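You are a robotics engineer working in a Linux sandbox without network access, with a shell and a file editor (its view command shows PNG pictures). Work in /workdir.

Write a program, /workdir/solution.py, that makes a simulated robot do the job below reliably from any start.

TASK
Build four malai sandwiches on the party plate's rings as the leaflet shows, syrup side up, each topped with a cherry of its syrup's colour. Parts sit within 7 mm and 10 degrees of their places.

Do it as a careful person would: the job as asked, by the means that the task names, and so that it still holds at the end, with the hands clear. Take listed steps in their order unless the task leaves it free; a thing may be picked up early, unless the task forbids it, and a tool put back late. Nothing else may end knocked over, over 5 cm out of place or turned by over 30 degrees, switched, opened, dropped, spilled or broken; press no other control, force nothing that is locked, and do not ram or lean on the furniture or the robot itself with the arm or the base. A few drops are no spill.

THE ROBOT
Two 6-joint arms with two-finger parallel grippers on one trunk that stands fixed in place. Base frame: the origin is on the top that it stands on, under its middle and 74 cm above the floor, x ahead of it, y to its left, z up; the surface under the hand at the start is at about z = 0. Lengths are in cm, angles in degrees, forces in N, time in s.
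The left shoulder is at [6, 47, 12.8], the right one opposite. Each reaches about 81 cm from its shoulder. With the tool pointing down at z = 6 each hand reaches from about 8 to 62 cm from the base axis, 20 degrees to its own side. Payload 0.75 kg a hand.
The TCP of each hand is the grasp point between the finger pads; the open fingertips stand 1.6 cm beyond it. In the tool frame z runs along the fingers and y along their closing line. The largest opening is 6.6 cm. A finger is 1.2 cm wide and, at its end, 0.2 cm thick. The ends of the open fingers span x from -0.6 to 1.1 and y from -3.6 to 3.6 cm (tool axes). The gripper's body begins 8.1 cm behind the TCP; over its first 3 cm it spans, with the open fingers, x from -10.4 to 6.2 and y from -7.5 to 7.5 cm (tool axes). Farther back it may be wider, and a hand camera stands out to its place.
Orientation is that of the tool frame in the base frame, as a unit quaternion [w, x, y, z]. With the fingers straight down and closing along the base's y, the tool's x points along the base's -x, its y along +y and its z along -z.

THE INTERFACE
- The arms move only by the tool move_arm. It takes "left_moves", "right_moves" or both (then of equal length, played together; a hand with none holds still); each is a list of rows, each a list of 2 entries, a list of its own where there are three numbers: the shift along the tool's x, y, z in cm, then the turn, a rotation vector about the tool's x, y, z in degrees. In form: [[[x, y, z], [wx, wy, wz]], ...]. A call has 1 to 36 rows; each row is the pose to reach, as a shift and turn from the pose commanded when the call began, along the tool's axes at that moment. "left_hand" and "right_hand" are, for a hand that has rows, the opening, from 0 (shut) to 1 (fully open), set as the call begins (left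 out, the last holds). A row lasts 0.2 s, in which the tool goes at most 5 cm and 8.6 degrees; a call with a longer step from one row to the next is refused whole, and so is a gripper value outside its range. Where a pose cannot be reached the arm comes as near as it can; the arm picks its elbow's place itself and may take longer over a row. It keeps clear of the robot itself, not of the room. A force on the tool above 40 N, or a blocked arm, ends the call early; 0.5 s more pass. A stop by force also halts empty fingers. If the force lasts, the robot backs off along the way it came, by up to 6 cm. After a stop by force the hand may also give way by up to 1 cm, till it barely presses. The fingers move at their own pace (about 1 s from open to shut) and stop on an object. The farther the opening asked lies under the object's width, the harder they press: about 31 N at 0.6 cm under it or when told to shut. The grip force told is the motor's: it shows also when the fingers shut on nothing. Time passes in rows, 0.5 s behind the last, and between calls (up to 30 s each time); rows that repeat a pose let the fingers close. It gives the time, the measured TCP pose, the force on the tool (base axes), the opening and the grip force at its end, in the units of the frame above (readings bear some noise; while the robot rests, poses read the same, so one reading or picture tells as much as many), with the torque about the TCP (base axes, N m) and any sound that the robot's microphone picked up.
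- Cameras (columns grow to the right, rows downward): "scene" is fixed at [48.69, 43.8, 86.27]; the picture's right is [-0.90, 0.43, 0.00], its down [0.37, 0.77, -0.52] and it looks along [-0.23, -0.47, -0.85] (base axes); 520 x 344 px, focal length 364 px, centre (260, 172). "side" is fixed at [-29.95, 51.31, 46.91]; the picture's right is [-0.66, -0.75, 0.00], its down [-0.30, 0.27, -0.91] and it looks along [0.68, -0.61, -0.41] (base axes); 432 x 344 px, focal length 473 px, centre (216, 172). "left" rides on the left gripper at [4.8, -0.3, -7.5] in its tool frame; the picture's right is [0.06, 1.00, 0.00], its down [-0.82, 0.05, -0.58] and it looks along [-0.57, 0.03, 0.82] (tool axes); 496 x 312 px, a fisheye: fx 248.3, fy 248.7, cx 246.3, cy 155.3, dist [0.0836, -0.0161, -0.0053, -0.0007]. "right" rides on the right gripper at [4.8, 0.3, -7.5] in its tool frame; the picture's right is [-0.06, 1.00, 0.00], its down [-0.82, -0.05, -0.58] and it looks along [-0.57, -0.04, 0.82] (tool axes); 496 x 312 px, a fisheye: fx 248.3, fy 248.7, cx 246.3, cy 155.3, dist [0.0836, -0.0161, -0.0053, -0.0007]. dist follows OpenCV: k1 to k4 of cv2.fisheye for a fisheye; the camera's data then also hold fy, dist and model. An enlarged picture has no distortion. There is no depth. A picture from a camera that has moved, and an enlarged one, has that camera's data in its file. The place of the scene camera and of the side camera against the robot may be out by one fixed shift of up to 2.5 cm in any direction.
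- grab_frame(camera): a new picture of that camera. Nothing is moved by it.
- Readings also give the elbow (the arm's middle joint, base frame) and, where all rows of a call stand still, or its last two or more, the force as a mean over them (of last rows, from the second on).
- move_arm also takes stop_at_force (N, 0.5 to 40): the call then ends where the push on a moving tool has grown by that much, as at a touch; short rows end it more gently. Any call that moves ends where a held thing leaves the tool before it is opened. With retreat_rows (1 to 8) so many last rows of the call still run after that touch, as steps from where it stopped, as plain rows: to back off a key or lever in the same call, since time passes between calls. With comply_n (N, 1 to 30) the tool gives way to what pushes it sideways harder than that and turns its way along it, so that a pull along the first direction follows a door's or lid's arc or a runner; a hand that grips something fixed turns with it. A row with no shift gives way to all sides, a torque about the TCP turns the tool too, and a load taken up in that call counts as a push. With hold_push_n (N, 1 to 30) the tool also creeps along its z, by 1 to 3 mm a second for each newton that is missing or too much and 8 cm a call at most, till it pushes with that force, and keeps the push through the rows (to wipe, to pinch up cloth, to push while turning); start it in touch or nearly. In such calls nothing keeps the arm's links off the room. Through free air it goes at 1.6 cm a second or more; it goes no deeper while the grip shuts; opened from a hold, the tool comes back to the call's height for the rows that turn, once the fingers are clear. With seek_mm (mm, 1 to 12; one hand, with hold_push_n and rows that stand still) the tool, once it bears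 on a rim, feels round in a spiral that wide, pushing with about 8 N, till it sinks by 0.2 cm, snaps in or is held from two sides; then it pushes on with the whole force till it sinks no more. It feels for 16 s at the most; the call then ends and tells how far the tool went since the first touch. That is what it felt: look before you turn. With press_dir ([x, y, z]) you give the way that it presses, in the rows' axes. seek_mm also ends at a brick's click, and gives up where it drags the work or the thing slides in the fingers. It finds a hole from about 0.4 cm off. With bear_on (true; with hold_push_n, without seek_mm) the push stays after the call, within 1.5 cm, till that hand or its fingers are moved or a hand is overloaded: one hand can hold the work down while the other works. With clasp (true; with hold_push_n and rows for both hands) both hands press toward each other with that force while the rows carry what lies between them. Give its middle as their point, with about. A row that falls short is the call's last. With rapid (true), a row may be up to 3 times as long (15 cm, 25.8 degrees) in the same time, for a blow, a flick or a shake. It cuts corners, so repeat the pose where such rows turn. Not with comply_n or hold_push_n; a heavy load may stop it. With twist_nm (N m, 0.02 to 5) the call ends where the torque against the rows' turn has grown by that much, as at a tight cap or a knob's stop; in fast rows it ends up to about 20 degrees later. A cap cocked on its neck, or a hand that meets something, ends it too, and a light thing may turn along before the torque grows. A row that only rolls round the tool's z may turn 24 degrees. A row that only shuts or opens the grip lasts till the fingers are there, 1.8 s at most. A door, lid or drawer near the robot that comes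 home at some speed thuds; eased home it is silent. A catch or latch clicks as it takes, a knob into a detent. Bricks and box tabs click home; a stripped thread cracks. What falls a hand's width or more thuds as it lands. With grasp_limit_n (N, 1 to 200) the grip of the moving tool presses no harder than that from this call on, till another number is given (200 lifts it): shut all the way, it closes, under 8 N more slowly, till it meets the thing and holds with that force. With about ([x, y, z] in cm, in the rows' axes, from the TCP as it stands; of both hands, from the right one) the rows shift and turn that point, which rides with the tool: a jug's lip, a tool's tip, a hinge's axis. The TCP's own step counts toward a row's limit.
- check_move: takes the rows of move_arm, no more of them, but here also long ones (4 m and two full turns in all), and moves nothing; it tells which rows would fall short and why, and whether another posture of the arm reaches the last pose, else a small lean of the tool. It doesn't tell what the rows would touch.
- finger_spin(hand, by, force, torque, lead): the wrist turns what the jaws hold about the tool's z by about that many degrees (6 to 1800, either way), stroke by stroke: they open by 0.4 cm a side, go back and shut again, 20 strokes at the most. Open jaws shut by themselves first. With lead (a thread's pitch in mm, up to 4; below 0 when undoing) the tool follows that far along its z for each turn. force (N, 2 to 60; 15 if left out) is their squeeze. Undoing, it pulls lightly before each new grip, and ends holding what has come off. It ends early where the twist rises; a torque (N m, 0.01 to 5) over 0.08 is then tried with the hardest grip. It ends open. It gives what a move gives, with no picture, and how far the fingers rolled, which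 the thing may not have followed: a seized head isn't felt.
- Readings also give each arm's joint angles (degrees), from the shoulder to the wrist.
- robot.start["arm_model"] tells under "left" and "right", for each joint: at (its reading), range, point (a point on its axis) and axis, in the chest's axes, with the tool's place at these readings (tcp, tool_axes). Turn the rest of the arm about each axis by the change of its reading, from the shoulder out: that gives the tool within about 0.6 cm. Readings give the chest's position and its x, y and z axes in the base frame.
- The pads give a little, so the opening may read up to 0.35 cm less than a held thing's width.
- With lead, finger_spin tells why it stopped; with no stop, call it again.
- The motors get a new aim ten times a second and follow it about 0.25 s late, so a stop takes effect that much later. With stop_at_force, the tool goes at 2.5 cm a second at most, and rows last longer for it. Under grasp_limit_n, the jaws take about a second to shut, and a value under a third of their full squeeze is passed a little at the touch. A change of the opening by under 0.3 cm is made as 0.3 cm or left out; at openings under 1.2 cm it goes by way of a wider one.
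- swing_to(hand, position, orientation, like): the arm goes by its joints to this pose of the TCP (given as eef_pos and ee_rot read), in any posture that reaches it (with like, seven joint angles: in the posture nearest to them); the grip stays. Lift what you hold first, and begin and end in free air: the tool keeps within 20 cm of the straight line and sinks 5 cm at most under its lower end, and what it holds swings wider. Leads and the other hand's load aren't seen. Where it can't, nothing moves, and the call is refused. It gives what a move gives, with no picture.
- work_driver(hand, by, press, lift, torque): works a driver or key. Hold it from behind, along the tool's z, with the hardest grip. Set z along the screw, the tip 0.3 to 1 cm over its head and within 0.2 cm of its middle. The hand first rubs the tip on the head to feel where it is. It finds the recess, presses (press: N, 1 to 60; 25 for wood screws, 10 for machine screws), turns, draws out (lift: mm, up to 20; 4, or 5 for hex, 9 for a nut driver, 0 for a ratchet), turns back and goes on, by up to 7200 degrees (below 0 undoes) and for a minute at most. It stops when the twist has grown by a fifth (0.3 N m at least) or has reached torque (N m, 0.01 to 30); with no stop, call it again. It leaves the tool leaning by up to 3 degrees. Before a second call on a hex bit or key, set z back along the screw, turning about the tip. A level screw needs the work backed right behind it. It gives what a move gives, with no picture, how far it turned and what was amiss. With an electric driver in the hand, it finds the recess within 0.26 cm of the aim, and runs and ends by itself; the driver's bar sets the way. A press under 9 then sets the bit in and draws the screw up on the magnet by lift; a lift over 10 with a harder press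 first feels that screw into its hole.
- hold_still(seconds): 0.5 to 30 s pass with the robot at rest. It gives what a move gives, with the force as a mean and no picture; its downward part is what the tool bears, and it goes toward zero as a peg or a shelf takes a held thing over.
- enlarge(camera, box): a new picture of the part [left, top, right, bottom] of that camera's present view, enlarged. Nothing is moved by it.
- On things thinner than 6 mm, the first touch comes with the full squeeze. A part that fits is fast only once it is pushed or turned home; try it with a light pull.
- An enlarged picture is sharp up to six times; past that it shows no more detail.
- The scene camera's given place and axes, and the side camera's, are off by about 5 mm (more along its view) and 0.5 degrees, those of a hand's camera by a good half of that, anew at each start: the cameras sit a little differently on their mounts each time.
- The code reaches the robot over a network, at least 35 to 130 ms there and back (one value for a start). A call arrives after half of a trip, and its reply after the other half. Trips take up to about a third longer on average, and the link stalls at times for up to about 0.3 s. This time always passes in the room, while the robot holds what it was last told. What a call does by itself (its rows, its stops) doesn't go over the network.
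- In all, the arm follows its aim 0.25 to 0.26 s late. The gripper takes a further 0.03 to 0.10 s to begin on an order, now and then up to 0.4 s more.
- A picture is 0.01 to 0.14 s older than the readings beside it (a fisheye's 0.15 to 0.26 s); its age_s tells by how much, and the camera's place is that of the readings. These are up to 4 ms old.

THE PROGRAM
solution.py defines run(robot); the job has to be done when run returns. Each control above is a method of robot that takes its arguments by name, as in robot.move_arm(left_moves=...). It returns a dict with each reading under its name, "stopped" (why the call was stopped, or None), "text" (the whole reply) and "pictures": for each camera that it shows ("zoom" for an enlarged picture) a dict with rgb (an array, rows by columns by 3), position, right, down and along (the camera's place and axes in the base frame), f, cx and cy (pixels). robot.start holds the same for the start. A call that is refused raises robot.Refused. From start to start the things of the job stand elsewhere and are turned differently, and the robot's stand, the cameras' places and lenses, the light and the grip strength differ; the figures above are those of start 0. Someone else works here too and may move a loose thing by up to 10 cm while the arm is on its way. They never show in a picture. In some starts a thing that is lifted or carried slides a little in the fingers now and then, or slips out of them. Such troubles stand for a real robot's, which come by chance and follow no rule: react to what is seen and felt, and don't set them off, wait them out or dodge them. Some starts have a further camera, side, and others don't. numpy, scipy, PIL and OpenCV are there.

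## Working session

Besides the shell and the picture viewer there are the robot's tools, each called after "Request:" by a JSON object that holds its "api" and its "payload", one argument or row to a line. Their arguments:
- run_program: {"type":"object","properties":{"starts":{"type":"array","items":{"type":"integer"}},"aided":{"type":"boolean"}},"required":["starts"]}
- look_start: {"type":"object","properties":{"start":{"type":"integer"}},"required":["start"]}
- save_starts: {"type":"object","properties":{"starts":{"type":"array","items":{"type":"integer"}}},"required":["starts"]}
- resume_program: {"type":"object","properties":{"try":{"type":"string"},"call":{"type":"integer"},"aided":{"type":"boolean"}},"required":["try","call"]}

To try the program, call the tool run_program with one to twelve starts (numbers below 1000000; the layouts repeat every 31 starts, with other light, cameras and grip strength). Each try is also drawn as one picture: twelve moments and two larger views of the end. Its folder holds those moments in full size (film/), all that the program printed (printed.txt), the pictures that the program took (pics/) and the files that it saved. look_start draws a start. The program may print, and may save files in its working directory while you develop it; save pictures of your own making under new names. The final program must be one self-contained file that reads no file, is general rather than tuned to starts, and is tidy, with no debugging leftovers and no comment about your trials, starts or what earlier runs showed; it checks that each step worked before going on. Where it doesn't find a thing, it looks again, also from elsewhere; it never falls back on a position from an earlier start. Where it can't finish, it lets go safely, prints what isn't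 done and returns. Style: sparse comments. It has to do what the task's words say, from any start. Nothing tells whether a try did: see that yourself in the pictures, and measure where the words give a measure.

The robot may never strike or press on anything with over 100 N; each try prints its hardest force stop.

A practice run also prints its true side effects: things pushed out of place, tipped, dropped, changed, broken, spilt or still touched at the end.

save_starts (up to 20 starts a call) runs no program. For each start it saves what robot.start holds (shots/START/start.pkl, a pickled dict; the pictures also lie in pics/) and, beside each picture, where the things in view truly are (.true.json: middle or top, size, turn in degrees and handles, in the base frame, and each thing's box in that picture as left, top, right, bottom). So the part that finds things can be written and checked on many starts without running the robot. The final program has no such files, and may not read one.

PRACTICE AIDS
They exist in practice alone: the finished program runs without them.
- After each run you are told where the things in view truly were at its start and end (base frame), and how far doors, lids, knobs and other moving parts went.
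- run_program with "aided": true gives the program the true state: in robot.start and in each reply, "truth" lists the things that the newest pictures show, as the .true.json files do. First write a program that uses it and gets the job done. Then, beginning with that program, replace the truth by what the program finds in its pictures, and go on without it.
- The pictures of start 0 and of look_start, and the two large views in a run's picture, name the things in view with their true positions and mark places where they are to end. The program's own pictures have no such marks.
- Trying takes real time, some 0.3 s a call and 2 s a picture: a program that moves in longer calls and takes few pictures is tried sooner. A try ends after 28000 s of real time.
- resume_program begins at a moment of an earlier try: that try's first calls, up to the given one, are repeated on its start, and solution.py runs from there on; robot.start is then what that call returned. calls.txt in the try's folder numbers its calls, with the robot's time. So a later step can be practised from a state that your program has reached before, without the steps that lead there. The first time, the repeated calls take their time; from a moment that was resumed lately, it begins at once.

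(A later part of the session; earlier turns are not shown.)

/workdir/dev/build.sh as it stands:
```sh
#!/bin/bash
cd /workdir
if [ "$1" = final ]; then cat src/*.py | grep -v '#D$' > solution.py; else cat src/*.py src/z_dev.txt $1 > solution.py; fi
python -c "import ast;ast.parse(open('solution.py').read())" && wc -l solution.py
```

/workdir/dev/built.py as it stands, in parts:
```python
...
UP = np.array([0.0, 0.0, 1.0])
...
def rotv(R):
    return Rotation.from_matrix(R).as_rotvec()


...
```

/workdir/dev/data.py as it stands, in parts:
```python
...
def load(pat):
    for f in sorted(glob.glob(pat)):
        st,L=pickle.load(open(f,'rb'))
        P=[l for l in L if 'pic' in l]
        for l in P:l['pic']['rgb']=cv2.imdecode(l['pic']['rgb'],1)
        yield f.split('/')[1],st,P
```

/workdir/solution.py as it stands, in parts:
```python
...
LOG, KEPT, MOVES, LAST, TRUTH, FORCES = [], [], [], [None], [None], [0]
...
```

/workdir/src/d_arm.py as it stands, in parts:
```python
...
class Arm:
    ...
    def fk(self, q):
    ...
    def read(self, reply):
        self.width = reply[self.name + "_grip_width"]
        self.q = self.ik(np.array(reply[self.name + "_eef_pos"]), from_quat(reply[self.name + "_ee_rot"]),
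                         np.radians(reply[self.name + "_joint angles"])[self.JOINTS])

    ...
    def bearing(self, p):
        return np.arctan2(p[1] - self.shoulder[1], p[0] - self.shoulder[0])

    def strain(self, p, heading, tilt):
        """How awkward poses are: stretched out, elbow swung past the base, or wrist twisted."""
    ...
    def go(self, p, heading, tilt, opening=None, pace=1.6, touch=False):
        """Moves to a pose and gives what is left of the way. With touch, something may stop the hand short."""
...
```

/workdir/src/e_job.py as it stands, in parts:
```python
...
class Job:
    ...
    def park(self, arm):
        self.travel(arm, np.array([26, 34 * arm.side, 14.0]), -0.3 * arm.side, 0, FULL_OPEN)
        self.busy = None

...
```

```bash
cd /workdir && grep -n "" runs/009_start0/log.txt | sed -n '1,200p' | grep -v "hover" | cut -d: -f2- | cut -c1-190 | head -150
```

```text
[1]    go left [26. 34. 14.] left [-0.04  0.03 -0.49] 
[2]    go right [ 34. -38.  20.] left [-0.01  0.05 -0.5 ] 
[6]    go right [ 34. -22.  20.] left [ 0.15 -0.14 -0.4 ] 
[10] calibrated right [ 1.12  0.19 -0.24 -2.67  1.42  0.16] [-0.06 30.68 -8.25 -0.04] [-0.18  0.17  0.34] 5
[10]    go left [34. 38. 20.] left [-0.03 -0.14 -0.43] 
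[13]    go left [24. 22. 22.] left [ 0.09 -0.14 -0.39] 
[14]    go left [34. 22. 20.] left [ 0.14 -0.03 -0.56] 
[15]    go left [27.11 -0.12 12.  ] left [-0.04  0.12 -0.82] 
[15]    go left [27.11 -0.12 12.  ] left [-0.03  0.21 -0.61] 
[16]    go left [26.7   0.79 14.  ] left [ 0.17  0.1  -0.38] 
[17]    go left [27.52 -1.03 10.  ] left [-0.04  0.04 -0.81] 
[17]    go left [27.52 -1.03 10.  ] left [ 0.02 -0.03 -0.4 ] 
[18] calibrated left [ 1.65  0.41  0.12 -4.94  0.75 -2.43] [-0.04 30.96 -8.06 -0.05] [ 0.44  0.26 -0.63] 5
[18] parts [('cheese', 33.8, -42.9, 0.4), ('cheese', 33.8, -34.4, 0.4), ('bread', 42.2, -34.2, 0.4), ('bread', 42.5, -42.7, 0.4), ('red cherry', 37.9, -27.3, 0.4), ('cheese', 23.8, -36.0, 0.
[18] MOVE left green [25.32 20.45  0.4 ] to 1 True
[18]    go left [22.5  21.42  8.28] left [-0.15  0.23 -0.55] 
[20]   low [-19.25  25.  ] crowd 0.00 [25.26 20.25  0.34] [-0.1   0.08  0.01] 0.95 Tabs [-0.44  0.05 -0.06]
[20]   grip [-0.06 -0.1  -0.11] 4.8 2.6
[20]    go left [25.06 20.37  5.56] left [ 0.06  0.02 -0.48] 
[20]    go left [ 35.32 -12.71   5.56] left [ 0.05  0.16 -0.81] 
[21]   carry [-63.88] slid [-0.05  0.    0.17] 0.75 plate True [-0.06  0.    0.03] Trel [ 0.07 -0.26 -0.17]
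[21]    go left [ 35.2  -12.6    2.66] left [-0.05  0.11 -0.69] touch
[21]   down [-0.05  0.11 -0.69] 4.8
[21]    go left [ 35.23 -12.62   5.89] left [-0.17  0.07 -1.06] 
[21]    go left [30.86 -5.59 10.75] left [-0.12  0.09 -0.55] 
[22]   check green 1 [-0.09  0.17 -0.  ] 0.83 True Trel [-0.04 -0.07 -0.02] TRUE off [-0.05  0.24  0.5 ] plate [31.4 -8.2] -3.0
[22] MOVE left red [33.89 20.08  0.4 ] to 3 True
[22]    go left [31.67 20.85  8.48] left [ 0.2   0.04 -0.37] 
[24]   low [-18.83  20.  ] crowd 0.00 [33.78 20.33  0.26] [-0.04 -0.    0.01] 0.94 Tabs [-0.42  0.13 -0.14]
[24]   grip [ 0.02 -0.   -0.24] 4.64 3.8
[24]    go left [33.71 20.51  5.54] left [-0.01  0.08 -0.43] 
[24]    go left [ 26.02 -12.28   5.54] left [-0.36  0.02 -0.54] 
[25]   carry [-71.37] slid [-0.31 -0.    0.12] 0.75 plate True [-0.05 -0.09  0.03] Trel [-0.   -0.11 -0.04]
[26]   carry [-71.37] slid [-0.05  0.01  0.1 ] 0.73 plate True [-0.02 -0.03  0.02] Trel [ 0.02 -0.16 -0.16]
[26]    go left [ 25.81 -12.02   2.66] left [-0.19 -0.08 -0.44] touch
[26]   down [-0.19 -0.08 -0.44] 4.64
[26]    go left [ 26.01 -11.92   6.05] left [-0.04  0.06 -0.57] 
[26]    go left [ 26.05 -11.98   7.3 ] left [-0.08 -0.   -0.49] 
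[26]    go left [26.51 -5.31 10.81] left [ 0.16  0.02 -0.46] 
[27]   check red 3 [ 0.15  0.2  -0.01] 0.92 True Trel [ 0.   -0.05 -0.02] TRUE off [0.14 0.25 0.5 ] plate [31.4 -8.2] -3.0
[27] MOVE left red [25.42 28.9   0.33] to 0 True
[29]   low [-42.93  10.  ] crowd 0.00 [25.29 29.01  0.31] [-0.05 -0.04 -0.01] 0.94 Tabs [-0.41  0.21 -0.09]
[29]   grip [-0.    0.19 -0.11] 4.93 2.3
[29]    go left [35.99 -3.65  5.38] left [-0.24 -0.05 -0.58] 
[30]   carry [-59.4] slid [-0.01  0.01  0.09] 0.75 plate True [-0.04  0.   -0.09] Trel [ 0.06 -0.14 -0.05]
[30]    go left [35.93 -3.63  2.37] left [-0.16 -0.   -0.61] touch
[30]   down [-0.16 -0.   -0.61] 4.93
[30]    go left [36.06 -3.6   5.79] left [ 0.    0.02 -0.55] 
[30]    go left [36.06 -3.62  7.3 ] left [-0.11  0.12 -0.74] 
[30]    go left [31.52 -2.13 11.25] left [-0.01  0.   -0.45] 
[31]   check red 0 [ 0.19  0.08 -0.  ] 0.86 True Trel [ 0.03 -0.07  0.  ] TRUE off [0.16 0.15 0.5 ] plate [31.4 -8.2] -3.0
[31] MOVE left green [33.93 29.07  0.21] to 2 True
[33]   low [-32.83  10.  ] crowd 0.00 [33.8  29.04  0.16] [-0.03 -0.03 -0.01] 0.94 Tabs [-0.4   0.24 -0.24]
[33]   grip [ 0.06  0.16 -0.03] 4.64 4.7
[33]    go left [26.58 -3.14  5.29] left [-0.18 -0.1  -0.44] 
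[34]   carry [-67.72] slid [-0.02 -0.    0.03] 0.73 plate True [-0.08 -0.08  0.03] Trel [ 0.05 -0.   -0.14]
[34]    go left [26.48 -3.19  2.3 ] left [-0.13  0.07 -0.44] touch
[34]   down [-0.13  0.07 -0.44] 4.64
[34]    go left [26.49 -3.25  5.52] left [ 0.02  0.14 -0.66] 
[34]    go left [26.48 -3.39  7.3 ] left [ 0.01  0.05 -0.54] 
[35]   check green 2 [ 0.09 -0.01 -0.  ] 0.83 True Trel [ 0.05  0.03 -0.01] TRUE off [ 0.05 -0.04  0.5 ] plate [31.4 -8.2] -3.0
[36]   check red 0 [ 0.2   0.08 -0.  ] 0.83 True Trel [ 0.04 -0.07 -0.01] TRUE off [0.16 0.15 0.5 ] plate [31.4 -8.2] -3.0
[36]    go left [30.91 -5.65 10.66] left [-0.1   0.01 -0.62] 
[37]   check green 1 [-0.09  0.18 -0.  ] 0.78 True Trel [-0.05 -0.06 -0.  ] TRUE off [-0.05  0.24  0.5 ] plate [31.4 -8.2] -3.0
[38]   check green 2 [ 0.1  -0.02  0.  ] 0.88 True Trel [ 0.05  0.03 -0.  ] TRUE off [ 0.05 -0.04  0.5 ] plate [31.4 -8.2] -3.0
[38]    go left [26.58 -5.27 10.76] left [-0.23  0.09 -0.64] 
[39]   check red 3 [ 0.14  0.19 -0.01] 0.80 True Trel [ 0.01 -0.06 -0.01] TRUE off [0.14 0.25 0.5 ] plate [31.4 -8.2] -3.0
[39] MOVE right cheese [ 33.76 -34.36   0.4 ] to 2 True
[41]   low [24.67 10.  ] crowd 0.00 [ 33.72 -34.28   0.47] [-0.02 -0.01 -0.01] 1.00 Tabs [-0.48 -0.08  0.02]
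[41]   grip [-0.04  0.   -0.  ] 4.95 1.6
[41]    go right [26.59 -3.03  5.27] left [-0.44  0.2  -0.11] 
[42]   carry [64.94] slid [-0.02 -0.04  0.1 ] 0.73 plate True [-0.38 -0.39 -0.11] Trel [-0.02  0.07 -0.07]
[42]    go right [26.15 -3.44  5.41] left [-0.32  0.21  0.13] 
[43]   carry [64.94] slid [-0.01  0.    0.02] 0.72 plate True [0.02 0.03 0.02] Trel [ 0.02  0.05 -0.12]
[43]   down [-0.29  0.24  0.04] 4.95
[44]   check cheese 2 [ 0.19 -0.35 -0.  ] 0.80 True Trel [-0.11 -0.06  0.03] TRUE off [ 0.25 -0.34  1.65] plate [31.4 -8.2] -3.0
[45]   around [26.18 -3.45  1.67] [('cheese', array([26.13, -4.13,  2.27])), ('red cherry', array([28.65, 13.3 ,  0.4 ])), ('green cherry', array([37.82, 13.17,  0.4 ])), ('cheese', array([2
[45] MOVE left cheese [26.13 -4.13  2.27] to 2 True
[45]    go left [25.75 -3.16 10.56] left [ 0.01  0.03 -0.44] 
[46]    go left [26.67 -3.34  5.91] left [ 0.06  0.19 -0.39] 
[47]   low [-87.68  10.  ] crowd 1.09 [26.74 -3.27  1.76] [ 0.07 -0.02 -0.16] 0.88 Tabs [-0.46  0.33  0.11]
[47]    go left [26.71 -3.47  7.3 ] left [-0.04  0.11 -0.53] 
[48]   around [26.74 -3.27  1.76] [('cheese', array([26.68, -3.25,  1.82])), ('cheese', array([26.68, -3.25,  1.82]))]
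[48] MOVE left cheese [26.68 -3.25  1.82] to 2 True
[49]    go left [26.75 -3.32  5.83] left [-0.18  0.15 -0.38] 
[50]   low [-37.66  10.  ] crowd 1.18 [26.58 -3.36  1.77] [-0.1  -0.09 -0.07] 0.92 Tabs [-0.62  0.24  0.12]
[50]    go left [26.65 -3.41  3.66] left [-0.07  0.06 -0.39] touch
[51]   around [26.58 -3.36  1.77] [('cheese', array([26.7 , -3.22,  1.85])), ('cheese', array([26.7 , -3.22,  1.85]))]
[51] MOVE left cheese [26.7  -3.22  1.85] to 2 True
[53]   low [-102.65   10.  ] crowd 1.29 [26.82 -3.23  1.76] [ 0.12  0.03 -0.07] 0.88 Tabs [-0.38  0.37  0.11]
[53]    go left [26.8  -3.31  3.65] left [ 0.02  0.15 -0.42] touch
[53]    go left [26.77 -3.46  7.3 ] left [-0.01  0.05 -0.51] 
[54]   around [26.82 -3.23  1.76] [('cheese', array([26.74, -3.23,  1.83])), ('cheese', array([26.74, -3.23,  1.83]))]
[54] MOVE left cheese [26.74 -3.23  1.83] to 2 True
[56]   low [-77.65  10.  ] crowd 1.46 [26.71 -3.28  1.74] [ 0.02 -0.04 -0.11] 0.73 Tabs [-0.49  0.32  0.09]
[57]   around [26.71 -3.28  1.74] [('cheese', array([26.72, -3.24,  1.8 ])), ('cheese', array([26.72, -3.24,  1.8 ]))]
[57] MOVE left cheese [26.72 -3.24  1.8 ] to 2 True
[58]    go left [26.77 -3.27  5.85] left [-0.14 -0.02 -0.53] 
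[59]   low [-22.65  10.  ] crowd 1.39 [26.57 -3.39  1.78] [-0.12 -0.16 -0.08] 0.89 Tabs [-0.63  0.21  0.13]
[59]    go left [26.65 -3.43  3.66] left [-0.1  -0.03 -0.42] touch
[59]    go left [25.05  0.33 11.58] left [ 0.06  0.07 -0.66] 
[60]   around [26.57 -3.39  1.78] [('cheese', array([26.69, -3.2 ,  1.84])), ('cheese', array([26.69, -3.2 ,  1.84]))]
[60] MOVE right cheese [ 23.84 -35.97   0.4 ] to 0 True
[62]   low [31.61 10.  ] crowd 0.00 [ 23.79 -36.06   0.63] [0. 0. 0.] 0.00 T?
[63]   around [ 23.79 -36.06   0.63] [('cheese', array([ 30.6 , -31.65,   0.4 ])), ('cheese', array([ 13.72, -30.84,   0.36])), ('red cherry', array([ 37.87, -27.02,   0.4 ])), ('green cherr
[63] MOVE right cheese [ 30.6  -31.65   0.4 ] to 0 True
[65]   low [62.02 10.  ] crowd 0.01 [ 30.49 -31.74   0.49] [ 0.02 -0.04 -0.08] 1.00 Tabs [-0.51 -0.14  0.04]
[65]   grip [-0.13 -0.05 -0.08] 4.91 3.9
[66]   carry [55.46] slid [ 0.02 -0.02  0.03] 0.77 plate False [0. 0. 0.] Trel [-0.34 -0.3  -0.  ]
[67]   carry [55.46] slid [-0.01  0.   -0.01] 0.77 plate False [0. 0. 0.] Trel [-0.4  -0.33  0.01]
[68]   carry [55.46] slid [-0.    0.   -0.03] 0.77 plate False [0. 0. 0.] Trel [-0.42 -0.31  0.  ]
[69]   carry [55.46] slid [-0. -0. -0.] 0.77 plate False [0. 0. 0.] Trel [-0.35 -0.29 -0.  ]
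[69]   down [-0.03 -0.04 -0.1 ] 4.91
[70]   check cheese 0 [ 0.33  0.31 -0.01] 0.91 True Trel [-0.08  0.02  0.04] TRUE off [0.36 0.35 1.65] plate [31.4 -8.2] -3.0
[71]   around [35.61 -3.84  1.7 ] [('cheese', array([35.96, -3.51,  1.61])), ('bread', array([26.19, -3.31,  0.42])), ('green cherry', array([37.82, 13.17,  0.4 ])), ('cheese', array([35.96,
[71] MOVE right cheese [35.96 -3.51  1.61] to 0 True
[73]   low [50.46 10.  ] crowd 1.04 [35.94 -3.56  1.64] [-0.02 -0.04  0.04] 1.00 Tabs [-0.76 -0.16 -0.01]
[74]   low [50.46 10.  ] crowd 1.04 [35.94 -3.55  1.65] [0.   0.   0.01] 0.98 Tabs [-0.76 -0.15  0.  ]
[74]   grip [-0.21 -0.03 -0.13] 4.95 1.6
[75]   carry [55.57] slid [ 0.03 -0.02  0.05] 0.75 plate True [-0.   -0.    0.01] Trel [-0.06 -0.    0.04]
[75]   down [-0.05 -0.08 -0.05] 4.95
[76]   check cheese 0 [-0.02 -0.05 -0.01] 0.70 True Trel [-0.12 -0.05  0.04] TRUE off [0.06 0.05 1.65] plate [31.4 -8.2] -3.0
[76] MOVE right cheese [ 33.79 -42.95   0.44] to 3 True
[76]    go right [ 32.76 -43.1    8.73] left [ 0.14 -0.37 -0.12] 
[78]   low [ 8.36 10.  ] crowd 0.00 [ 33.75 -42.91   0.41] [-0.03  0.    0.01] 1.00 Tabs [-0.45 -0.11 -0.04]
[78]   grip [ 0.03 -0.04  0.07] 4.88 3.9
[79]   carry [59.91] slid [ 0.03 -0.01 -0.02] 0.70 plate True [ 0.01 -0.04  0.  ] Trel [ 0.02  0.03 -0.03]
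[79]   down [-0.02  0.07  0.06] 4.88
[80]   check cheese 3 [-0.01 -0.11  0.  ] 0.94 True Trel [-0.01  0.    0.06] TRUE off [ 0.04 -0.15  1.65] plate [31.4 -8.2] -3.0
[80] MOVE right cheese [ 13.72 -30.84   0.36] to 1 True
[82]   low [ 54.9 -12. ] crowd 0.00 [ 13.62 -30.8    0.15] [ 0.   -0.   -0.13] 1.00 Tabs [-0.58 -0.3   0.1 ]
[82]   grip [-0.1   0.19  0.12] 4.95 2.3
[83]   carry [49.12] slid [-0.01 -0.01  0.14] 0.67 plate True [-0.02  0.06 -0.04] Trel [-0.01  0.01  0.03]
[83]   down [ 0.06  0.05 -0.18] 4.95
[84]   check cheese 1 [-0.1  -0.04 -0.01] 0.77 True Trel [-0.    0.06  0.05] TRUE off [-0.05 -0.06  1.65] plate [31.4 -8.2] -3.0
[102]    go left [39.07  9.34 17.79] left [-0.15 -0.12 -0.46] 
[103]    go left [25.9   9.91 17.79] left [ 0.13  0.02 -0.38] 
[107]    go left [37.6  -1.27 16.48] left [ 0.05  0.02 -0.57] 
[108]    go left [31.92  3.5  10.8 ] left [-0.11  0.02 -0.44] 
[109]    go left [31.55 13.25 10.8 ] left [ 0.08  0.22 -0.37] 
[110]    go left [31.07 22.83 10.8 ] left [-0.03  0.19 -0.39] 
[118]    go left [13.32  4.01 10.8 ] left [-0.15  0.11 -0.42] 
[119]    go left [13.44 -5.97 10.8 ] left [-0.17  0.02 -0.37] 
[120]    go left [22.78 -6.12 10.8 ] left [ 0.12  0.07 -0.38] 
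[121]    go left [31.64 -5.19 10.23] left [ 0.08  0.01 -0.4 ] 
[122]    go left [40.09 -4.13  9.14] left [ 0.28  0.02 -0.33] 
[123]    go left [40.63  4.17 10.23] left [ 0.06  0.14 -0.45] 
[124]    go left [40.16 13.74 10.23] left [ 0.12  0.18 -0.52] 
[143]    go right [ 10.19 -48.56  10.8 ] left [-2.58  0.23  0.17] 
[143]    go right [ 10.19 -48.56  10.8 ] left [-2.35  0.48  0.17] 
```

View /workdir/runs/009_start31/film.png

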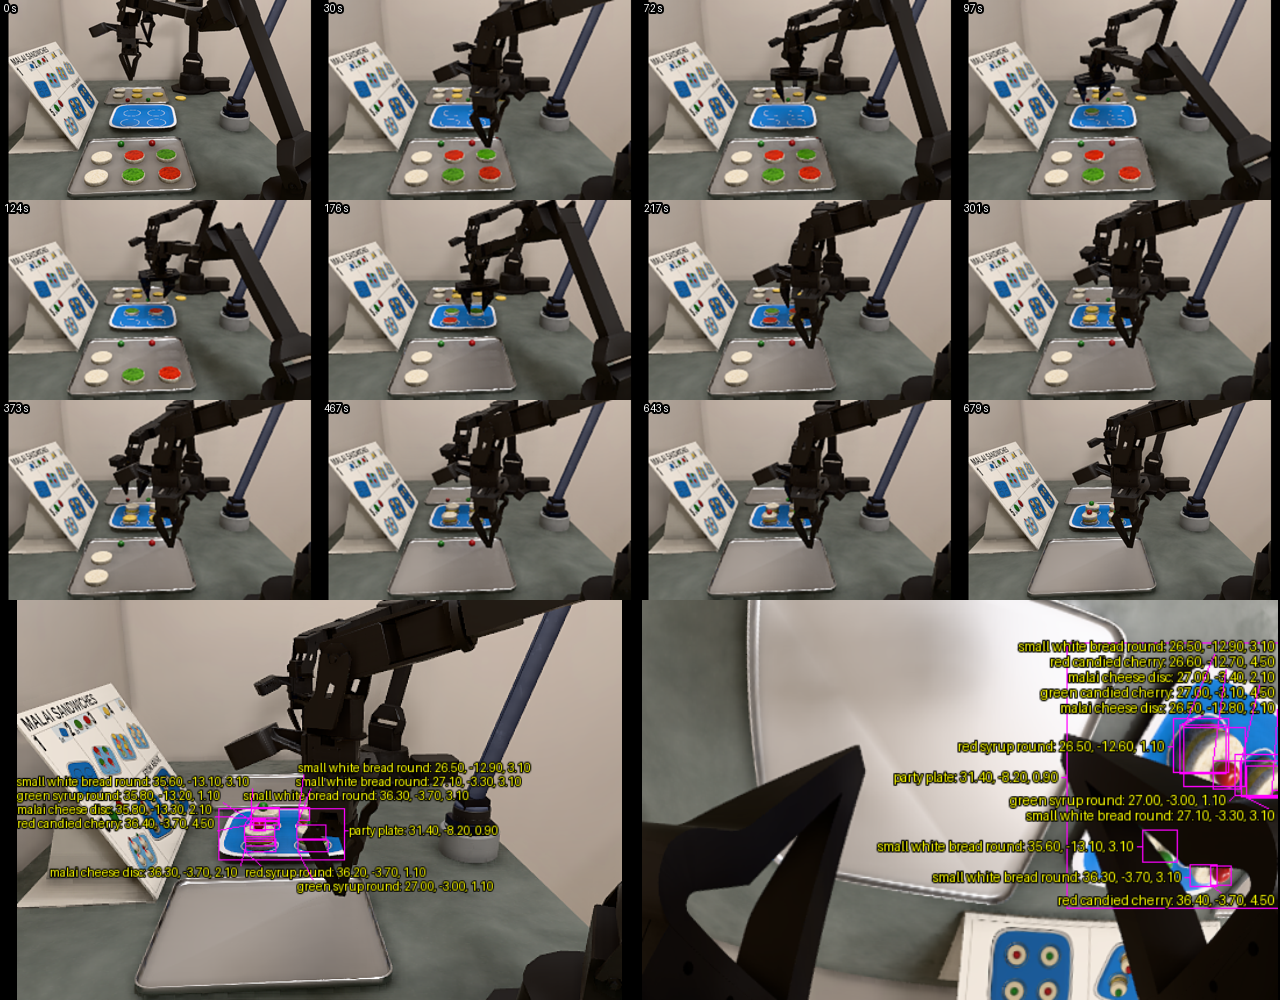

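```bash
cd /workdir && cat > dev/j1.py <<'EOF'
import pickle,sys,numpy as np
np.set_printoptions(precision=2,suppress=True,linewidth=220,floatmode='fixed',sign=' ')
M=pickle.load(open(f'runs/{sys.argv[1]}/moves.pkl','rb'))
n=0
for name,start,last,lead,band,trim,q,touch,w,aims,left in M:
    if name!=sys.argv[2]:continue
    n+=1
    if not int(sys.argv[3])<=n<int(sys.argv[4]):continue
    D=np.degrees
    print('%2d'%n,'T' if touch else ' ','d',' '.join('%5.1f'%x for x in D(last-start)),'| lead',D(lead),'| act',D(aims[-1]-q),'| left',left)
print(D(trim))
EOF
python dev/j1.py 009_start0 left 1 42
```

```text
 1   d -23.1 -51.0  78.5   4.7 -29.8 -38.7 | lead [-0.20 -1.39  0.15  0.12 -0.30 -0.30] | act [ 0.13 -0.24  0.15 -0.30 -0.07 -0.08] | left [-0.04  0.03 -0.49]
 2   d -14.9   9.3 -19.2  -0.4  11.2   2.2 | lead [-0.06  0.24 -0.90 -0.12  0.30  0.30] | act [ 0.74  0.82 -0.66 -0.89  0.19  0.92] | left [-0.03 -0.14 -0.43]
 3   d   7.5 -14.3  13.1   1.3   6.4   7.2 | lead [ 0.20 -1.09  0.15 -0.02  0.25  0.44] | act [ 0.66  0.04  0.03 -0.54  0.46  0.64] | left [ 0.11 -0.03 -0.34]
 4   d  35.3   5.4   1.7 -10.2   2.6 -54.4 | lead [ 0.34  0.51  0.09 -0.26 -0.19 -0.19] | act [ 0.11  0.97  0.16 -0.08  0.08 -0.14] | left [-0.03  0.09 -0.17]
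 5   d  -7.8  15.4 -22.9  11.8  -1.4  84.4 | lead [ 0.23  0.34 -0.78 -0.17 -0.05  0.54] | act [ 0.17  1.20 -0.91 -0.06  0.01  0.16] | left [ 0.09 -0.14 -0.39]
 6   d -10.1  11.8  -9.1  -3.7  -5.2 -10.2 | lead [ 0.09  0.33 -0.84 -0.12 -0.02 -0.17] | act [ 0.15  1.15 -0.79 -0.43 -0.13 -0.00] | left [ 0.14 -0.03 -0.56]
 7   d  27.5  23.0 -15.3  -9.7 -18.2  -1.2 | lead [ 0.20  0.13 -0.82 -0.26 -0.08 -0.09] | act [-0.01  0.61 -0.13  0.27 -0.65 -0.47] | left [-0.04  0.12 -0.82]
 8   d  -0.2   0.5   0.7   0.5  -0.6  -0.4 | lead [ 0.10  0.28  0.13 -0.11 -0.22 -0.23] | act [-0.15  0.61  0.60  0.44 -0.29 -0.47] | left [-0.03  0.21 -0.61]
 9   d  -3.6   6.0 -14.2  10.0  20.1 -40.7 | lead [ 0.10  0.41 -0.67  0.03  0.35 -0.35] | act [-0.27  0.57 -0.20  0.39 -0.07 -0.33] | left [ 0.17  0.10 -0.38]
10   d  -3.2  -3.4  15.3   8.6 -23.7 -34.3 | lead [-0.05 -0.25  0.27  0.18 -0.25 -0.34] | act [-0.06  0.75  0.06  0.26  0.09  0.01] | left [-0.04  0.04 -0.81]
11   d  -0.0   1.0  -0.2   0.1   0.3   0.3 | lead [-0.05  0.36 -0.53  0.22  0.21  0.40] | act [-0.09  0.89 -0.66  0.30  0.22 -0.09] | left [ 0.02 -0.03 -0.40]
12   d   6.5 -39.1  60.1 -36.9 -21.2 103.4 | lead [-0.03 -1.36  0.17  0.21  0.22  0.26] | act [-0.04 -0.66  0.42  0.61  0.33 -0.62] | left [-0.15  0.23 -0.55]
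13   d  -4.5   9.5  -0.6  -3.7  -8.6   0.5 | lead [-0.06  0.85 -0.53  0.35 -0.11  0.11] | act [-0.11  1.06 -0.70  0.34  0.01 -0.29] | left [ 0.07 -0.02 -0.04]
14 T d   0.1   3.9   1.7  -5.2  -4.4   5.8 | lead [-0.06  0.85  0.29  0.35 -0.05 -0.03] | act [ 0.01  1.00  0.44 -0.01 -0.62 -0.28] | left [-0.06 -0.10 -0.11]
15   d  -0.0  -5.1  -2.2   6.5   5.9  -7.7 | lead [-0.09 -1.32 -0.62  0.35  0.27 -0.20] | act [-0.23 -0.24 -0.91  0.53  0.37 -0.50] | left [ 0.06  0.02 -0.48]
16   d  -1.5  61.3 -98.8  31.9  27.2 -70.4 | lead [-0.09  0.03 -0.76  0.44  0.32 -0.34] | act [-0.15  0.35  0.01  0.31 -0.24 -0.15] | left [ 0.05  0.16 -0.81]
17   d  -0.1   0.3   0.8  -0.1  -0.6   0.2 | lead [-0.12  0.03  0.29  0.37 -0.05 -0.03] | act [-0.13  0.24  0.24  0.21 -0.18 -0.05] | left [ 0.08  0.00 -0.19]
18 T d   0.0   0.6   4.7  -0.2  -5.3   0.0 | lead [-0.09  0.04  0.27  0.37 -0.12 -0.03] | act [-0.06  0.19  1.24  0.23 -1.00 -0.17] | left [-0.05  0.11 -0.69]
19   d   0.0  -1.0  -3.8  -0.1   4.8   0.1 | lead [-0.09 -2.65 -0.62  0.37  0.18 -0.03] | act [-0.01 -1.86 -0.40  0.47  0.10 -0.24] | left [-0.17  0.07 -1.06]
20   d   0.1   0.8   0.2   0.1  -0.1  -0.2 | lead [-0.09  0.04  0.27  0.37 -0.12 -0.25] | act [-0.03  0.67 -0.58  0.13  0.30  0.17] | left [ 0.03 -0.07 -0.22]
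21   d   0.9 -11.4   9.5  -0.2  17.3   0.2 | lead [-0.09 -2.18  0.27  0.37  0.14 -0.03] | act [ 0.03 -1.93  0.78  0.21 -0.01 -0.05] | left [-0.12  0.09 -0.55]
22   d -13.3 -44.0  75.6 -15.8 -36.9  42.3 | lead [-0.06 -1.24  0.41  0.37 -0.12 -0.03] | act [-0.34 -0.43  0.16  0.34 -0.17 -0.75] | left [ 0.20  0.04 -0.37]
23   d  -2.5   8.0  -0.6  -1.6  -7.2  -0.2 | lead [-0.20  0.71 -0.51  0.36 -0.14 -0.17] | act [-0.15  1.11 -0.74  0.02 -0.02 -0.07] | left [ 0.08 -0.03 -0.14]
24 T d   0.1   3.5   1.4  -2.6  -4.3   2.9 | lead [-0.15  0.71  0.29  0.21 -0.08 -0.17] | act [ 0.19  1.24  0.14 -1.14  0.09  1.31] | left [ 0.02 -0.00 -0.24]
25   d   0.0  -4.2  -2.2   2.8   6.1  -3.4 | lead [-0.15 -1.32 -0.62  0.22  0.06 -0.25] | act [ 0.02 -0.58 -0.71 -0.48  0.27  0.42] | left [-0.01  0.08 -0.43]
26   d  22.6  43.6 -71.2  16.0  24.6 -41.9 | lead [-0.15  0.13 -0.67  0.08  0.17 -0.17] | act [ 0.03  0.62 -0.72  0.52  0.45 -0.32] | left [-0.36  0.02 -0.54]
27   d   0.3   0.2   2.4   0.4  -1.9  -0.1 | lead [-0.06  0.13  0.29  0.22 -0.08 -0.18] | act [ 0.08  0.28  0.39  0.64 -0.08 -0.10] | left [-0.29 -0.03 -0.22]
28 T d   0.2   1.0   2.1   0.4  -2.9   0.1 | lead [-0.06  0.13  0.34  0.36 -0.08 -0.17] | act [ 0.09  0.60  0.27  0.52 -0.26 -0.10] | left [-0.19 -0.08 -0.44]
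29   d  -0.0  -1.6  -2.9   0.1   4.5  -0.1 | lead [-0.09 -2.35 -0.69  0.36  0.31 -0.18] | act [-0.15 -2.02 -0.30  0.66 -0.07 -0.50] | left [-0.04  0.06 -0.57]
30   d  -0.1  -0.3  -0.8   0.2   1.1  -0.1 | lead [-0.09 -2.36 -0.55  0.36  0.16 -0.18] | act [-0.11 -1.80 -0.76  0.70  0.32 -0.31] | left [-0.08 -0.00 -0.49]
31   d  -2.7  -7.7   6.2   0.4  12.5  -0.3 | lead [-0.09 -2.09  0.34  0.36  0.24 -0.18] | act [-0.26 -1.58  0.26  0.42  0.18 -0.31] | left [ 0.16  0.02 -0.46]
32   d -25.7 -55.5  80.4   0.1 -24.5  -0.1 | lead [-0.17 -0.78  0.30  0.39  0.21 -0.18] | act [ 0.05 -0.03  0.26 -0.27  0.05  0.19] | left [ 0.08  0.04 -0.30]
33   d   0.1   8.1   2.5  -0.7 -10.1   0.4 | lead [-0.04  0.99  0.28  0.38 -0.08 -0.17] | act [-0.00  1.25  0.10 -0.51  0.05  0.48] | left [ 0.16  0.11 -0.04]
34 T d   0.2   4.3   1.9  -0.9  -5.9   0.8 | lead [-0.04  0.99  0.19  0.24 -0.02 -0.03] | act [ 0.09  0.92  0.57 -0.75 -0.40  0.79] | left [-0.00  0.19 -0.11]
35   d   0.5  -5.2  -2.8  -1.0   8.0   1.2 | lead [-0.04 -0.82 -0.65  0.24  0.13 -0.03] | act [-0.09 -0.33 -0.76 -0.19  0.56 -0.12] | left [-0.02  0.19 -0.20]
36   d  15.9  59.1 -88.0  -0.3  29.8  -0.7 | lead [-0.07  0.22 -0.71  0.10  0.27 -0.08] | act [ 0.09  0.57 -0.28  0.34 -0.13 -0.37] | left [-0.24 -0.05 -0.58]
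37 T d   0.2   1.8   3.6   0.2  -5.0  -0.3 | lead [ 0.01  0.22  0.19  0.22 -0.02 -0.22] | act [ 0.12  0.83  0.16  0.29 -0.06 -0.28] | left [-0.16 -0.00 -0.61]
38   d   0.0  -1.5  -3.1  -0.1   4.6   0.0 | lead [ 0.01 -2.21 -0.56  0.22  0.13 -0.22] | act [ 0.04 -1.46 -0.97  0.08  0.40 -0.02] | left [ 0.00  0.02 -0.55]
39   d   0.0  -0.3  -1.3  -0.1   1.6   0.1 | lead [ 0.01 -2.21 -0.71  0.22  0.27 -0.22] | act [ 0.06 -1.97  0.21  0.17 -0.37 -0.06] | left [-0.11  0.12 -0.74]
40   d   0.1   0.2   0.9  -0.0  -0.6   0.2 | lead [ 0.01  0.22  0.19  0.22 -0.02 -0.22] | act [ 0.04  0.32  0.57  0.14 -0.24 -0.03] | left [-0.05  0.07 -0.32]
41   d   3.3  -2.8  -2.4  -0.1  13.5   0.4 | lead [ 0.01 -2.06 -0.56  0.22  0.12 -0.22] | act [-0.01 -1.64 -0.48  0.29  0.04 -0.02] | left [-0.01  0.00 -0.45]
[[-0.02  0.33  0.60 -0.06  0.69 -0.30]
 [-0.38  0.43  0.32  0.32  0.18 -0.54]]
```

```bash
cd /workdir && cat > dev/probe1.txt <<'EOF'

def run(robot):
    job = Job(robot); out = []
    rng = np.random.default_rng(1)
    def sync(arm):
        p, R, _ = arm.fk(arm.q_sent); x, y, z, w = Rotation.from_matrix(R).as_quat()
        before = arm.fk(arm.q)
        r = robot.swing_to(hand=arm.name, position=p.tolist(), orientation=[w, x, y, z]); arm.read(r)
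        after = arm.fk(arm.q)
        print('sync', arm.name, after[0] - before[0], np.degrees(rotv(after[1] @ before[1].T)), 'cmd-meas', p - after[0], r['clock'])
        return r
    for arm in job.arms: job.park(arm)
    for arm in job.arms:
        r = sync(arm)
        if arm.name == 'left': print(r['text'][:700])
        for i in range(14):
            p = np.array([rng.uniform(22, 38), arm.side * rng.uniform(-8, 32), 12.0]); h = arm.bearing(p) + rng.uniform(-.6, .6); t = rng.choice([0.17, 0.3])
            if not arm.strain(p, h, t) < 4: continue
            for dz, pace in ((0, 1.6), (-3, .6), (-4, .5), (0, .8)):
                arm.trim[:] = 0
                try: arm.go(p + UP * dz, h, t, pace=pace, touch=True)
                except Blocked as e: print(e)
                q1 = arm.q; j1 = LAST[0]
                if i % 3 == 0:
                    arm.read(robot.hold_still(seconds=1.5)); out.append(np.degrees(arm.q - q1))
            if i % 7 == 6: sync(arm)
        job.park(arm); sync(arm)
    print('creep', np.abs(out).max(0), np.std(out, 0))
    pickle.dump(MOVES, open('moves.pkl', 'wb'))
EOF
dev/build.sh dev/probe1.txt; grep -n "grip \[" runs/009_start31/log.txt | awk '{print $(NF-1),$NF}' | tr '\n' ';'; grep -E "MOVE|check|!!|SOUND" runs/009_start31/log.txt | cut -c1-140 | awk 'NR%1==0' | grep -E "MOVE|!!|SOUND|False"
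```

```text
1062 solution.py
4.86 3.0;4.94 2.4;4.86 3.3;4.86 3.4;4.94 3.7;4.94 3.4;4.9 3.8;4.98 2.0;4.9 3.2;4.86 3.2;4.86 2.9;4.98 1.8;4.98 2.2;4.9 2.6;4.94 2.2;1.86 3.3;1.9 3.6;1.9 3.3;1.86 4.7;[18] MOVE left green [25.34 20.43  0.4 ] to 1 True
[22] MOVE left red [33.9  20.01  0.4 ] to 3 True
[26] MOVE left red [25.43 28.85  0.33] to 0 True
[30] MOVE left green [34.   29.02  0.16] to 2 True
[38] MOVE right cheese [ 33.74 -34.33   0.4 ] to 2 True
[43] MOVE right cheese [ 23.95 -36.06   0.4 ] to 0 True
[47] MOVE right cheese [ 33.72 -42.92   0.46] to 3 True
[52] MOVE right cheese [ 13.8  -30.85   0.4 ] to 1 True
[60] MOVE right bread [ 42.18 -34.23   0.4 ] to 3 True
[64] MOVE right bread [ 42.24 -42.8    0.4 ] to 1 True
[69] MOVE right bread [ 34.93 -13.55   2.89] to 1 True
[73] MOVE left bread [42.02 20.55  0.4 ] to 2 True
[77] MOVE left bread [42.24 29.02  0.2 ] to 0 True
[86] MOVE right bread [ 26.07 -13.05   2.29] to 3 True
[95] MOVE right bread [34.73 -3.46  3.6 ] to 2 True
[120] MOVE left bread [26.51 -2.96  2.48] to 2 True
[128] MOVE left green cherry [37.81 13.11  0.4 ] to 2 True
[132] MOVE left red cherry [28.69 13.21  0.4 ] to 0 True
[136] MOVE right red cherry [ 37.64 -27.31   0.4 ] to 3 True
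[141] MOVE right green cherry [ 28.52 -27.23   0.4 ] to 1 True
```

Request:
{"api": "run_program", "payload": {
  "starts": [0],
  "aided": true
}}

```text
start 0: the program ran to its end; ended at 358 s after 160 calls; force stops 0; side effects: none; picture: runs/010_start0/film.png
truly, at the start (base frame, cm): party plate middle [31.4, -8.2, 0.9], turned -3.0 degrees; red syrup round middle [25.7, 28.8, 1.0], turned -90.0 degrees; malai cheese disc middle [24.3, -35.9, 0.9], turned -101.0 degrees; small white bread round middle [42.7, 28.8, 1.0], turned -90.0 degrees; red candied cherry middle [29.2, 13.2, 1.2], turned -90.0 degrees; green syrup round middle [34.2, 28.8, 1.0], turned -90.0 degrees; malai cheese disc middle [34.2, -42.8, 0.9], turned -90.0 degrees; small white bread round middle [42.7, 20.2, 1.0], turned -90.0 degrees; green candied cherry middle [38.2, 13.2, 1.2], turned -90.0 degrees; red syrup round middle [34.2, 20.2, 1.0], turned -90.0 degrees; malai cheese disc middle [34.2, -34.2, 0.9], turned -90.0 degrees; small white bread round middle [42.7, -42.8, 1.0], turned -90.0 degrees; red candied cherry middle [38.2, -27.2, 1.2], turned -90.0 degrees; green syrup round middle [25.7, 20.2, 1.0], turned -90.0 degrees; malai cheese disc middle [14.2, -30.5, 0.5], turned -55.0 degrees; small white bread round middle [42.7, -34.2, 1.0], turned -90.0 degrees
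truly, at the end (base frame, cm): party plate middle [31.4, -8.2, 0.9], turned -3.0 degrees; red syrup round middle [25.7, 28.8, 1.0], turned -90.0 degrees; malai cheese disc middle [24.3, -35.9, 0.9], turned -101.0 degrees; small white bread round middle [42.7, 28.8, 1.0], turned -90.0 degrees; red candied cherry middle [29.2, 13.2, 1.2], turned -90.0 degrees; green syrup round middle [34.2, 28.8, 1.0], turned -90.0 degrees; malai cheese disc middle [34.2, -42.8, 0.9], turned -90.0 degrees; small white bread round middle [42.7, 20.2, 1.0], turned -90.0 degrees; green candied cherry middle [38.2, 13.2, 1.2], turned -90.0 degrees; red syrup round middle [34.2, 20.2, 1.0], turned -90.0 degrees; malai cheese disc middle [34.2, -34.2, 0.9], turned -90.0 degrees; small white bread round middle [42.7, -42.8, 1.0], turned -90.0 degrees; red candied cherry middle [38.2, -27.2, 1.2], turned -90.0 degrees; green syrup round middle [25.7, 20.2, 1.0], turned -90.0 degrees; malai cheese disc middle [14.2, -30.5, 0.5], turned -55.0 degrees; small white bread round middle [42.7, -34.2, 1.0], turned -90.0 degrees
sync left [-0.01  0.15 -0.07] [ 0.34 -0.05 -0.22] cmd-meas [0.03 0.03 0.1 ] 8.7
clock: 8.7
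left_eef_pos: [25.99, 34.01, 14.4]
left_ee_rot: [0.011, 0.149, 0.989, -0.007]
left_contact_force: [-0.1, 0.8, 0.1]
left_wrist_torque: [-0.09, -0.14, -0.01]
left_grip_width: 6.6
left_grip_force: 0.1
left_joint angles: [32.8, -21.5, 0.0, 128.0, 0.2, 72.1, 15.6]
left_elbow: [1.4, 49.9, 42.91]
right_eef_pos: [26.11, -34.03, 14.3]
right_ee_rot: [0.01, -0.152, 0.988, 0.003]
right_contact_force: [4.3, 3.1, 0.8]
right_wrist_torque: [-0.08, 0.08, -0.04]
right_grip_width: 6.6
right_grip_force: 0.2
right_joint angles: [33.0, -21.0, 0.0, 127.8, -0.2, 72.1, 15.5]
right_elbow: [1.6, -49.81, 42.91]
chest position: [0.03, 0.01, 12.82]
chest axes: [[1.0, 0.0, 0.0], [0.0, 1.0, 0.0], [0.0, 0.0, 1.0]
sync left [ 0.01 -0.01  0.04] [-0.03 -0.11  0.  ] cmd-meas [ 0.08 -0.32  1.78] 97.6
sync left [ 0.01 -0.02  0.04] [-0.16 -0.03 -0.  ] cmd-meas [ 0.18 -0.27  1.35] 178.8
sync left [-0.01  0.01 -0.01] [-0.  0. -0.] cmd-meas [-0.06  0.04  0.58] 183.7
sync right [-0.23  0.04  0.17] [ 0.39 -0.29  0.34] cmd-meas [0.08 0.02 0.03] 184.5
sync right [0.   0.01 0.11] [0. 0. 0.] cmd-meas [0.19 0.3  1.78] 278.4
sync right [0.03 0.02 0.15] [ 0.07 -0.09 -0.01] cmd-meas [-0.06  0.16  3.07] 351.2
sync right [-0.01 -0.01 -0.  ] [0. 0. 0.] cmd-meas [-0.01 -0.07  0.57] 357.8
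creep [0.12 0.14 0.3  0.21 0.23 0.35] [0.04 0.07 0.12 0.1  0.11 0.13]
```

```bash
cd /workdir && python dev/j1.py 010_start0 left 2 40 | cut -c1-175
```

```text
 2 T d  -3.5   4.4   3.0  10.7 -20.3 -51.6 | lead [-0.20  0.24  0.09  0.12 -0.30 -0.30] | act [-0.00  0.08 -0.25  0.06 -0.15  0.06] | left [ 0.07 -0.14  0.26]
 3 T d   0.3   2.9   3.3   0.9  -6.4  -1.2 | lead [ 0.20  0.24  0.15  0.12 -0.30 -0.30] | act [ 0.11  0.29 -0.09  0.28 -0.19 -0.13] | left [ 0.10 -0.05  0.10]
 4 T d  -0.1   1.1   0.9   0.7  -2.3  -0.4 | lead [-0.20  0.24  0.15  0.12 -0.30 -0.30] | act [-0.03 -0.07  0.36  0.45 -0.64 -0.04] | left [-0.06 -0.13  0.09]
 5 T d   0.1  -4.6  -4.7  -1.3   8.5   2.6 | lead [ 0.20 -1.62 -0.90 -0.12  0.30  0.30] | act [ 0.35 -1.50 -0.74 -0.11 -0.10  0.63] | left [-0.00 -0.07 -0.12]
 6 T d  35.4  25.2 -27.8 -20.2   1.9  66.6 | lead [ 0.20 -0.09 -0.90 -0.12  0.30  0.30] | act [ 0.26 -0.22 -0.87 -0.43  0.14  0.62] | left [ 0.05 -0.03  0.10]
 7 T d   0.1   2.1   3.2  -1.0  -5.5   1.5 | lead [ 0.20 -0.09  0.15 -0.12 -0.30  0.30] | act [ 0.10 -0.28  0.40 -0.20 -0.66  0.23] | left [ 0.07  0.04  0.04]
 8 T d  -0.1   0.7   1.2  -0.4  -2.1   0.3 | lead [-0.20 -0.09  0.15 -0.12 -0.30  0.30] | act [-0.31 -0.26  0.22  0.21 -0.46 -0.26] | left [-0.00 -0.02  0.09]
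 9 T d  -0.1  -3.3  -4.0   1.3   6.9  -2.1 | lead [-0.20 -2.22 -0.90  0.12  0.30 -0.30] | act [-0.21 -2.17 -0.90  0.26  0.29 -0.38] | left [-0.03 -0.02 -0.04]
10 T d -14.0  -5.1   6.8  22.1   0.5 -74.3 | lead [-0.20 -1.78 -0.14  0.12  0.30 -0.30] | act [-0.17 -1.54 -0.38  0.09  0.22 -0.02] | left [ 0.09 -0.12 -0.03]
11 T d   0.0   2.7   3.0   1.0  -5.5  -1.4 | lead [ 0.20 -0.01  0.15  0.12 -0.30 -0.30] | act [ 0.13 -0.01  0.15  0.29 -0.45 -0.40] | left [ 0.05 -0.04  0.02]
12 T d  -0.1   0.9   0.9   0.6  -2.0  -0.7 | lead [-0.20 -0.01  0.15  0.12 -0.30 -0.30] | act [-0.11 -0.02  0.13  0.20 -0.47  0.05] | left [-0.01 -0.10  0.03]
13 T d   0.1  -3.4  -4.1  -1.3   7.1   2.6 | lead [ 0.20 -2.07 -0.90 -0.12  0.30  0.30] | act [-0.04 -1.97 -0.84  0.36  0.24  0.05] | left [ 0.04  0.01 -0.07]
14 T d  11.4  14.0 -19.2 -20.0   2.7  69.4 | lead [ 0.20 -0.21 -0.90 -0.12  0.30  0.30] | act [-0.02 -0.24 -0.84  0.10  0.02 -0.25] | left [ 0.13  0.01 -0.00]
15 T d  -0.2   1.9   3.3  -0.4  -5.1   0.4 | lead [-0.20 -0.21  0.15 -0.12 -0.30  0.30] | act [-0.09 -0.29  0.36 -0.40 -0.63  0.22] | left [-0.02 -0.02 -0.02]
16 T d   0.1   0.7   1.0  -0.4  -1.8   0.2 | lead [ 0.20 -0.21  0.15 -0.12 -0.30  0.30] | act [ 0.09 -0.33  0.33 -0.15 -0.74 -0.01] | left [ 0.10 -0.01  0.04]
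17 T d  -0.1  -2.8  -4.0   0.6   6.3  -1.4 | lead [-0.20 -2.44 -0.90  0.12  0.30 -0.30] | act [-0.13 -2.16 -0.93  0.02  0.20 -0.27] | left [-0.01 -0.06 -0.20]
18 T d  -3.7  -6.6   8.9  12.8   5.1 -55.2 | lead [-0.20 -2.17  0.15  0.12  0.30 -0.30] | act [-0.07 -1.94 -0.16  0.01  0.23  0.10] | left [ 0.04 -0.18 -0.00]
19 T d   0.1   2.3   2.9   0.2  -5.4  -0.1 | lead [ 0.20 -0.07  0.15  0.12 -0.30 -0.30] | act [ 0.12 -0.19  0.28  0.16 -0.48 -0.02] | left [ 0.04  0.03  0.03]
20 T d  -0.1   0.7   1.1   0.1  -1.9   0.1 | lead [-0.20 -0.07  0.15  0.12 -0.30  0.30] | act [ 0.01 -0.19  0.22  0.16 -0.41  0.22] | left [-0.14 -0.09  0.06]
21 T d   0.2  -3.0  -4.1  -0.3   6.9   0.7 | lead [ 0.20 -2.17 -0.90 -0.12  0.30  0.30] | act [-0.00 -2.35 -0.39  0.00 -0.16 -0.24] | left [ 0.05  0.14 -0.12]
22 T d   9.2  10.7 -15.5  -8.2   4.1  48.2 | lead [ 0.20 -0.21 -0.90 -0.12  0.30  0.30] | act [ 0.07 -0.27 -0.87 -0.05  0.10 -0.05] | left [ 0.10 -0.02  0.04]
23 T d  -0.1   1.6   3.4  -0.1  -5.2  -0.0 | lead [-0.20 -0.21  0.15 -0.12 -0.30 -0.30] | act [-0.28 -0.16 -0.10  0.11 -0.16 -0.43] | left [ 0.03 -0.07  0.08]
24 T d  -0.1   0.7   0.7   0.2  -1.5  -0.0 | lead [-0.20 -0.21  0.15  0.12 -0.30 -0.30] | act [-0.17 -0.37  0.17 -0.13 -0.46 -0.11] | left [ 0.07 -0.04  0.13]
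25 T d   0.0  -2.4  -4.4  -0.1   6.5  -0.3 | lead [ 0.20 -2.44 -0.90 -0.12  0.30 -0.30] | act [ 0.09 -2.41 -0.68 -0.20 -0.07  0.04] | left [ 0.12  0.02 -0.12]
26 T d  -2.8 -15.9  24.2  -9.6 -12.2  25.1 | lead [-0.20 -2.12  0.15 -0.12 -0.30  0.30] | act [-0.17 -1.95  0.11  0.07 -0.07 -0.03] | left [-0.08  0.03 -0.12]
27 T d   0.0   2.6   3.0  -0.8  -5.1   1.3 | lead [ 0.20 -0.04  0.15 -0.12 -0.30  0.30] | act [ 0.03 -0.28  0.37 -0.14 -0.51 -0.01] | left [ 0.09  0.10  0.07]
28 T d  -0.2   0.6   1.1  -0.4  -2.1   0.3 | lead [-0.20 -0.04  0.15 -0.12 -0.30  0.30] | act [-0.20 -0.31  0.31  0.01 -0.41  0.16] | left [-0.05  0.02  0.11]
29 T d   0.0  -3.6  -4.0   1.4   7.0  -2.2 | lead [ 0.20 -2.12 -0.90  0.12  0.30 -0.30] | act [ 0.01 -1.98 -0.93  0.30  0.11 -0.47] | left [ 0.10 -0.02 -0.08]
30 T d -17.4   2.6  -3.1  19.5  -2.6 -65.4 | lead [-0.20 -0.09 -0.90  0.12  0.30 -0.30] | act [-0.20 -0.19 -0.67  0.12 -0.01 -0.36] | left [-0.00  0.02 -0.03]
31 T d  -0.0   2.2   3.4   0.5  -5.7  -0.9 | lead [-0.20 -0.09  0.15  0.12 -0.30 -0.30] | act [-0.13 -0.33  0.55  0.20 -0.77 -0.27] | left [-0.08 -0.00 -0.00]
32 T d   0.1   0.6   1.3   0.3  -2.2  -0.3 | lead [ 0.20 -0.09  0.15  0.12 -0.30 -0.30] | act [ 0.19 -0.10 -0.07 -0.24  0.01  0.23] | left [ 0.08  0.04  0.09]
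33 T d  -0.0  -3.1  -4.3  -1.1   7.5   1.7 | lead [ 0.00 -2.21 -0.90 -0.12  0.30  0.30] | act [-0.07 -2.14 -0.78 -0.08  0.06  0.22] | left [ 0.05  0.02 -0.10]
34 T d  -6.8 -30.8  31.5  -6.7   5.8  22.2 | lead [-0.20 -1.41  0.15 -0.12  0.30  0.30] | act [-0.21 -1.16  0.16 -0.01  0.28  0.32] | left [-0.02 -0.02 -0.11]
35 T d  -0.0   3.2   4.0   0.1  -7.0   0.1 | lead [-0.20  0.36  0.15  0.12 -0.30  0.30] | act [-0.31 -0.03  0.38  0.32 -0.52 -0.31] | left [-0.03  0.02  0.06]
36 T d  -0.1   0.8   1.5   0.2  -2.6  -0.6 | lead [-0.20  0.36  0.15  0.12 -0.30 -0.30] | act [-0.26  0.16  0.21  0.26 -0.54 -0.36] | left [ 0.04 -0.05  0.07]
37 T d  -0.1  -4.3  -5.2   0.2   9.1  -0.1 | lead [-0.20 -1.41 -0.90  0.12  0.30 -0.30] | act [-0.17 -1.26 -0.71  0.25 -0.07 -0.25] | left [-0.02 -0.05 -0.15]
38 T d   2.2  20.7 -19.4  -1.3  -1.2   8.0 | lead [ 0.20  0.10 -0.90 -0.12  0.30  0.30] | act [-0.03 -0.25 -0.58  0.08 -0.00  0.21] | left [ 0.01  0.11  0.06]
39 T d  -0.3   2.1   3.9   0.1  -6.3   0.1 | lead [-0.20  0.10  0.15  0.12 -0.30  0.30] | act [-0.16  0.04  0.07 -0.11 -0.18  0.07] | left [ 0.04  0.02  0.08]
[[ 0.00  0.00  0.00  0.00  0.00  0.00]
 [ 0.00  0.00  0.00  0.00  0.00  0.00]]
```

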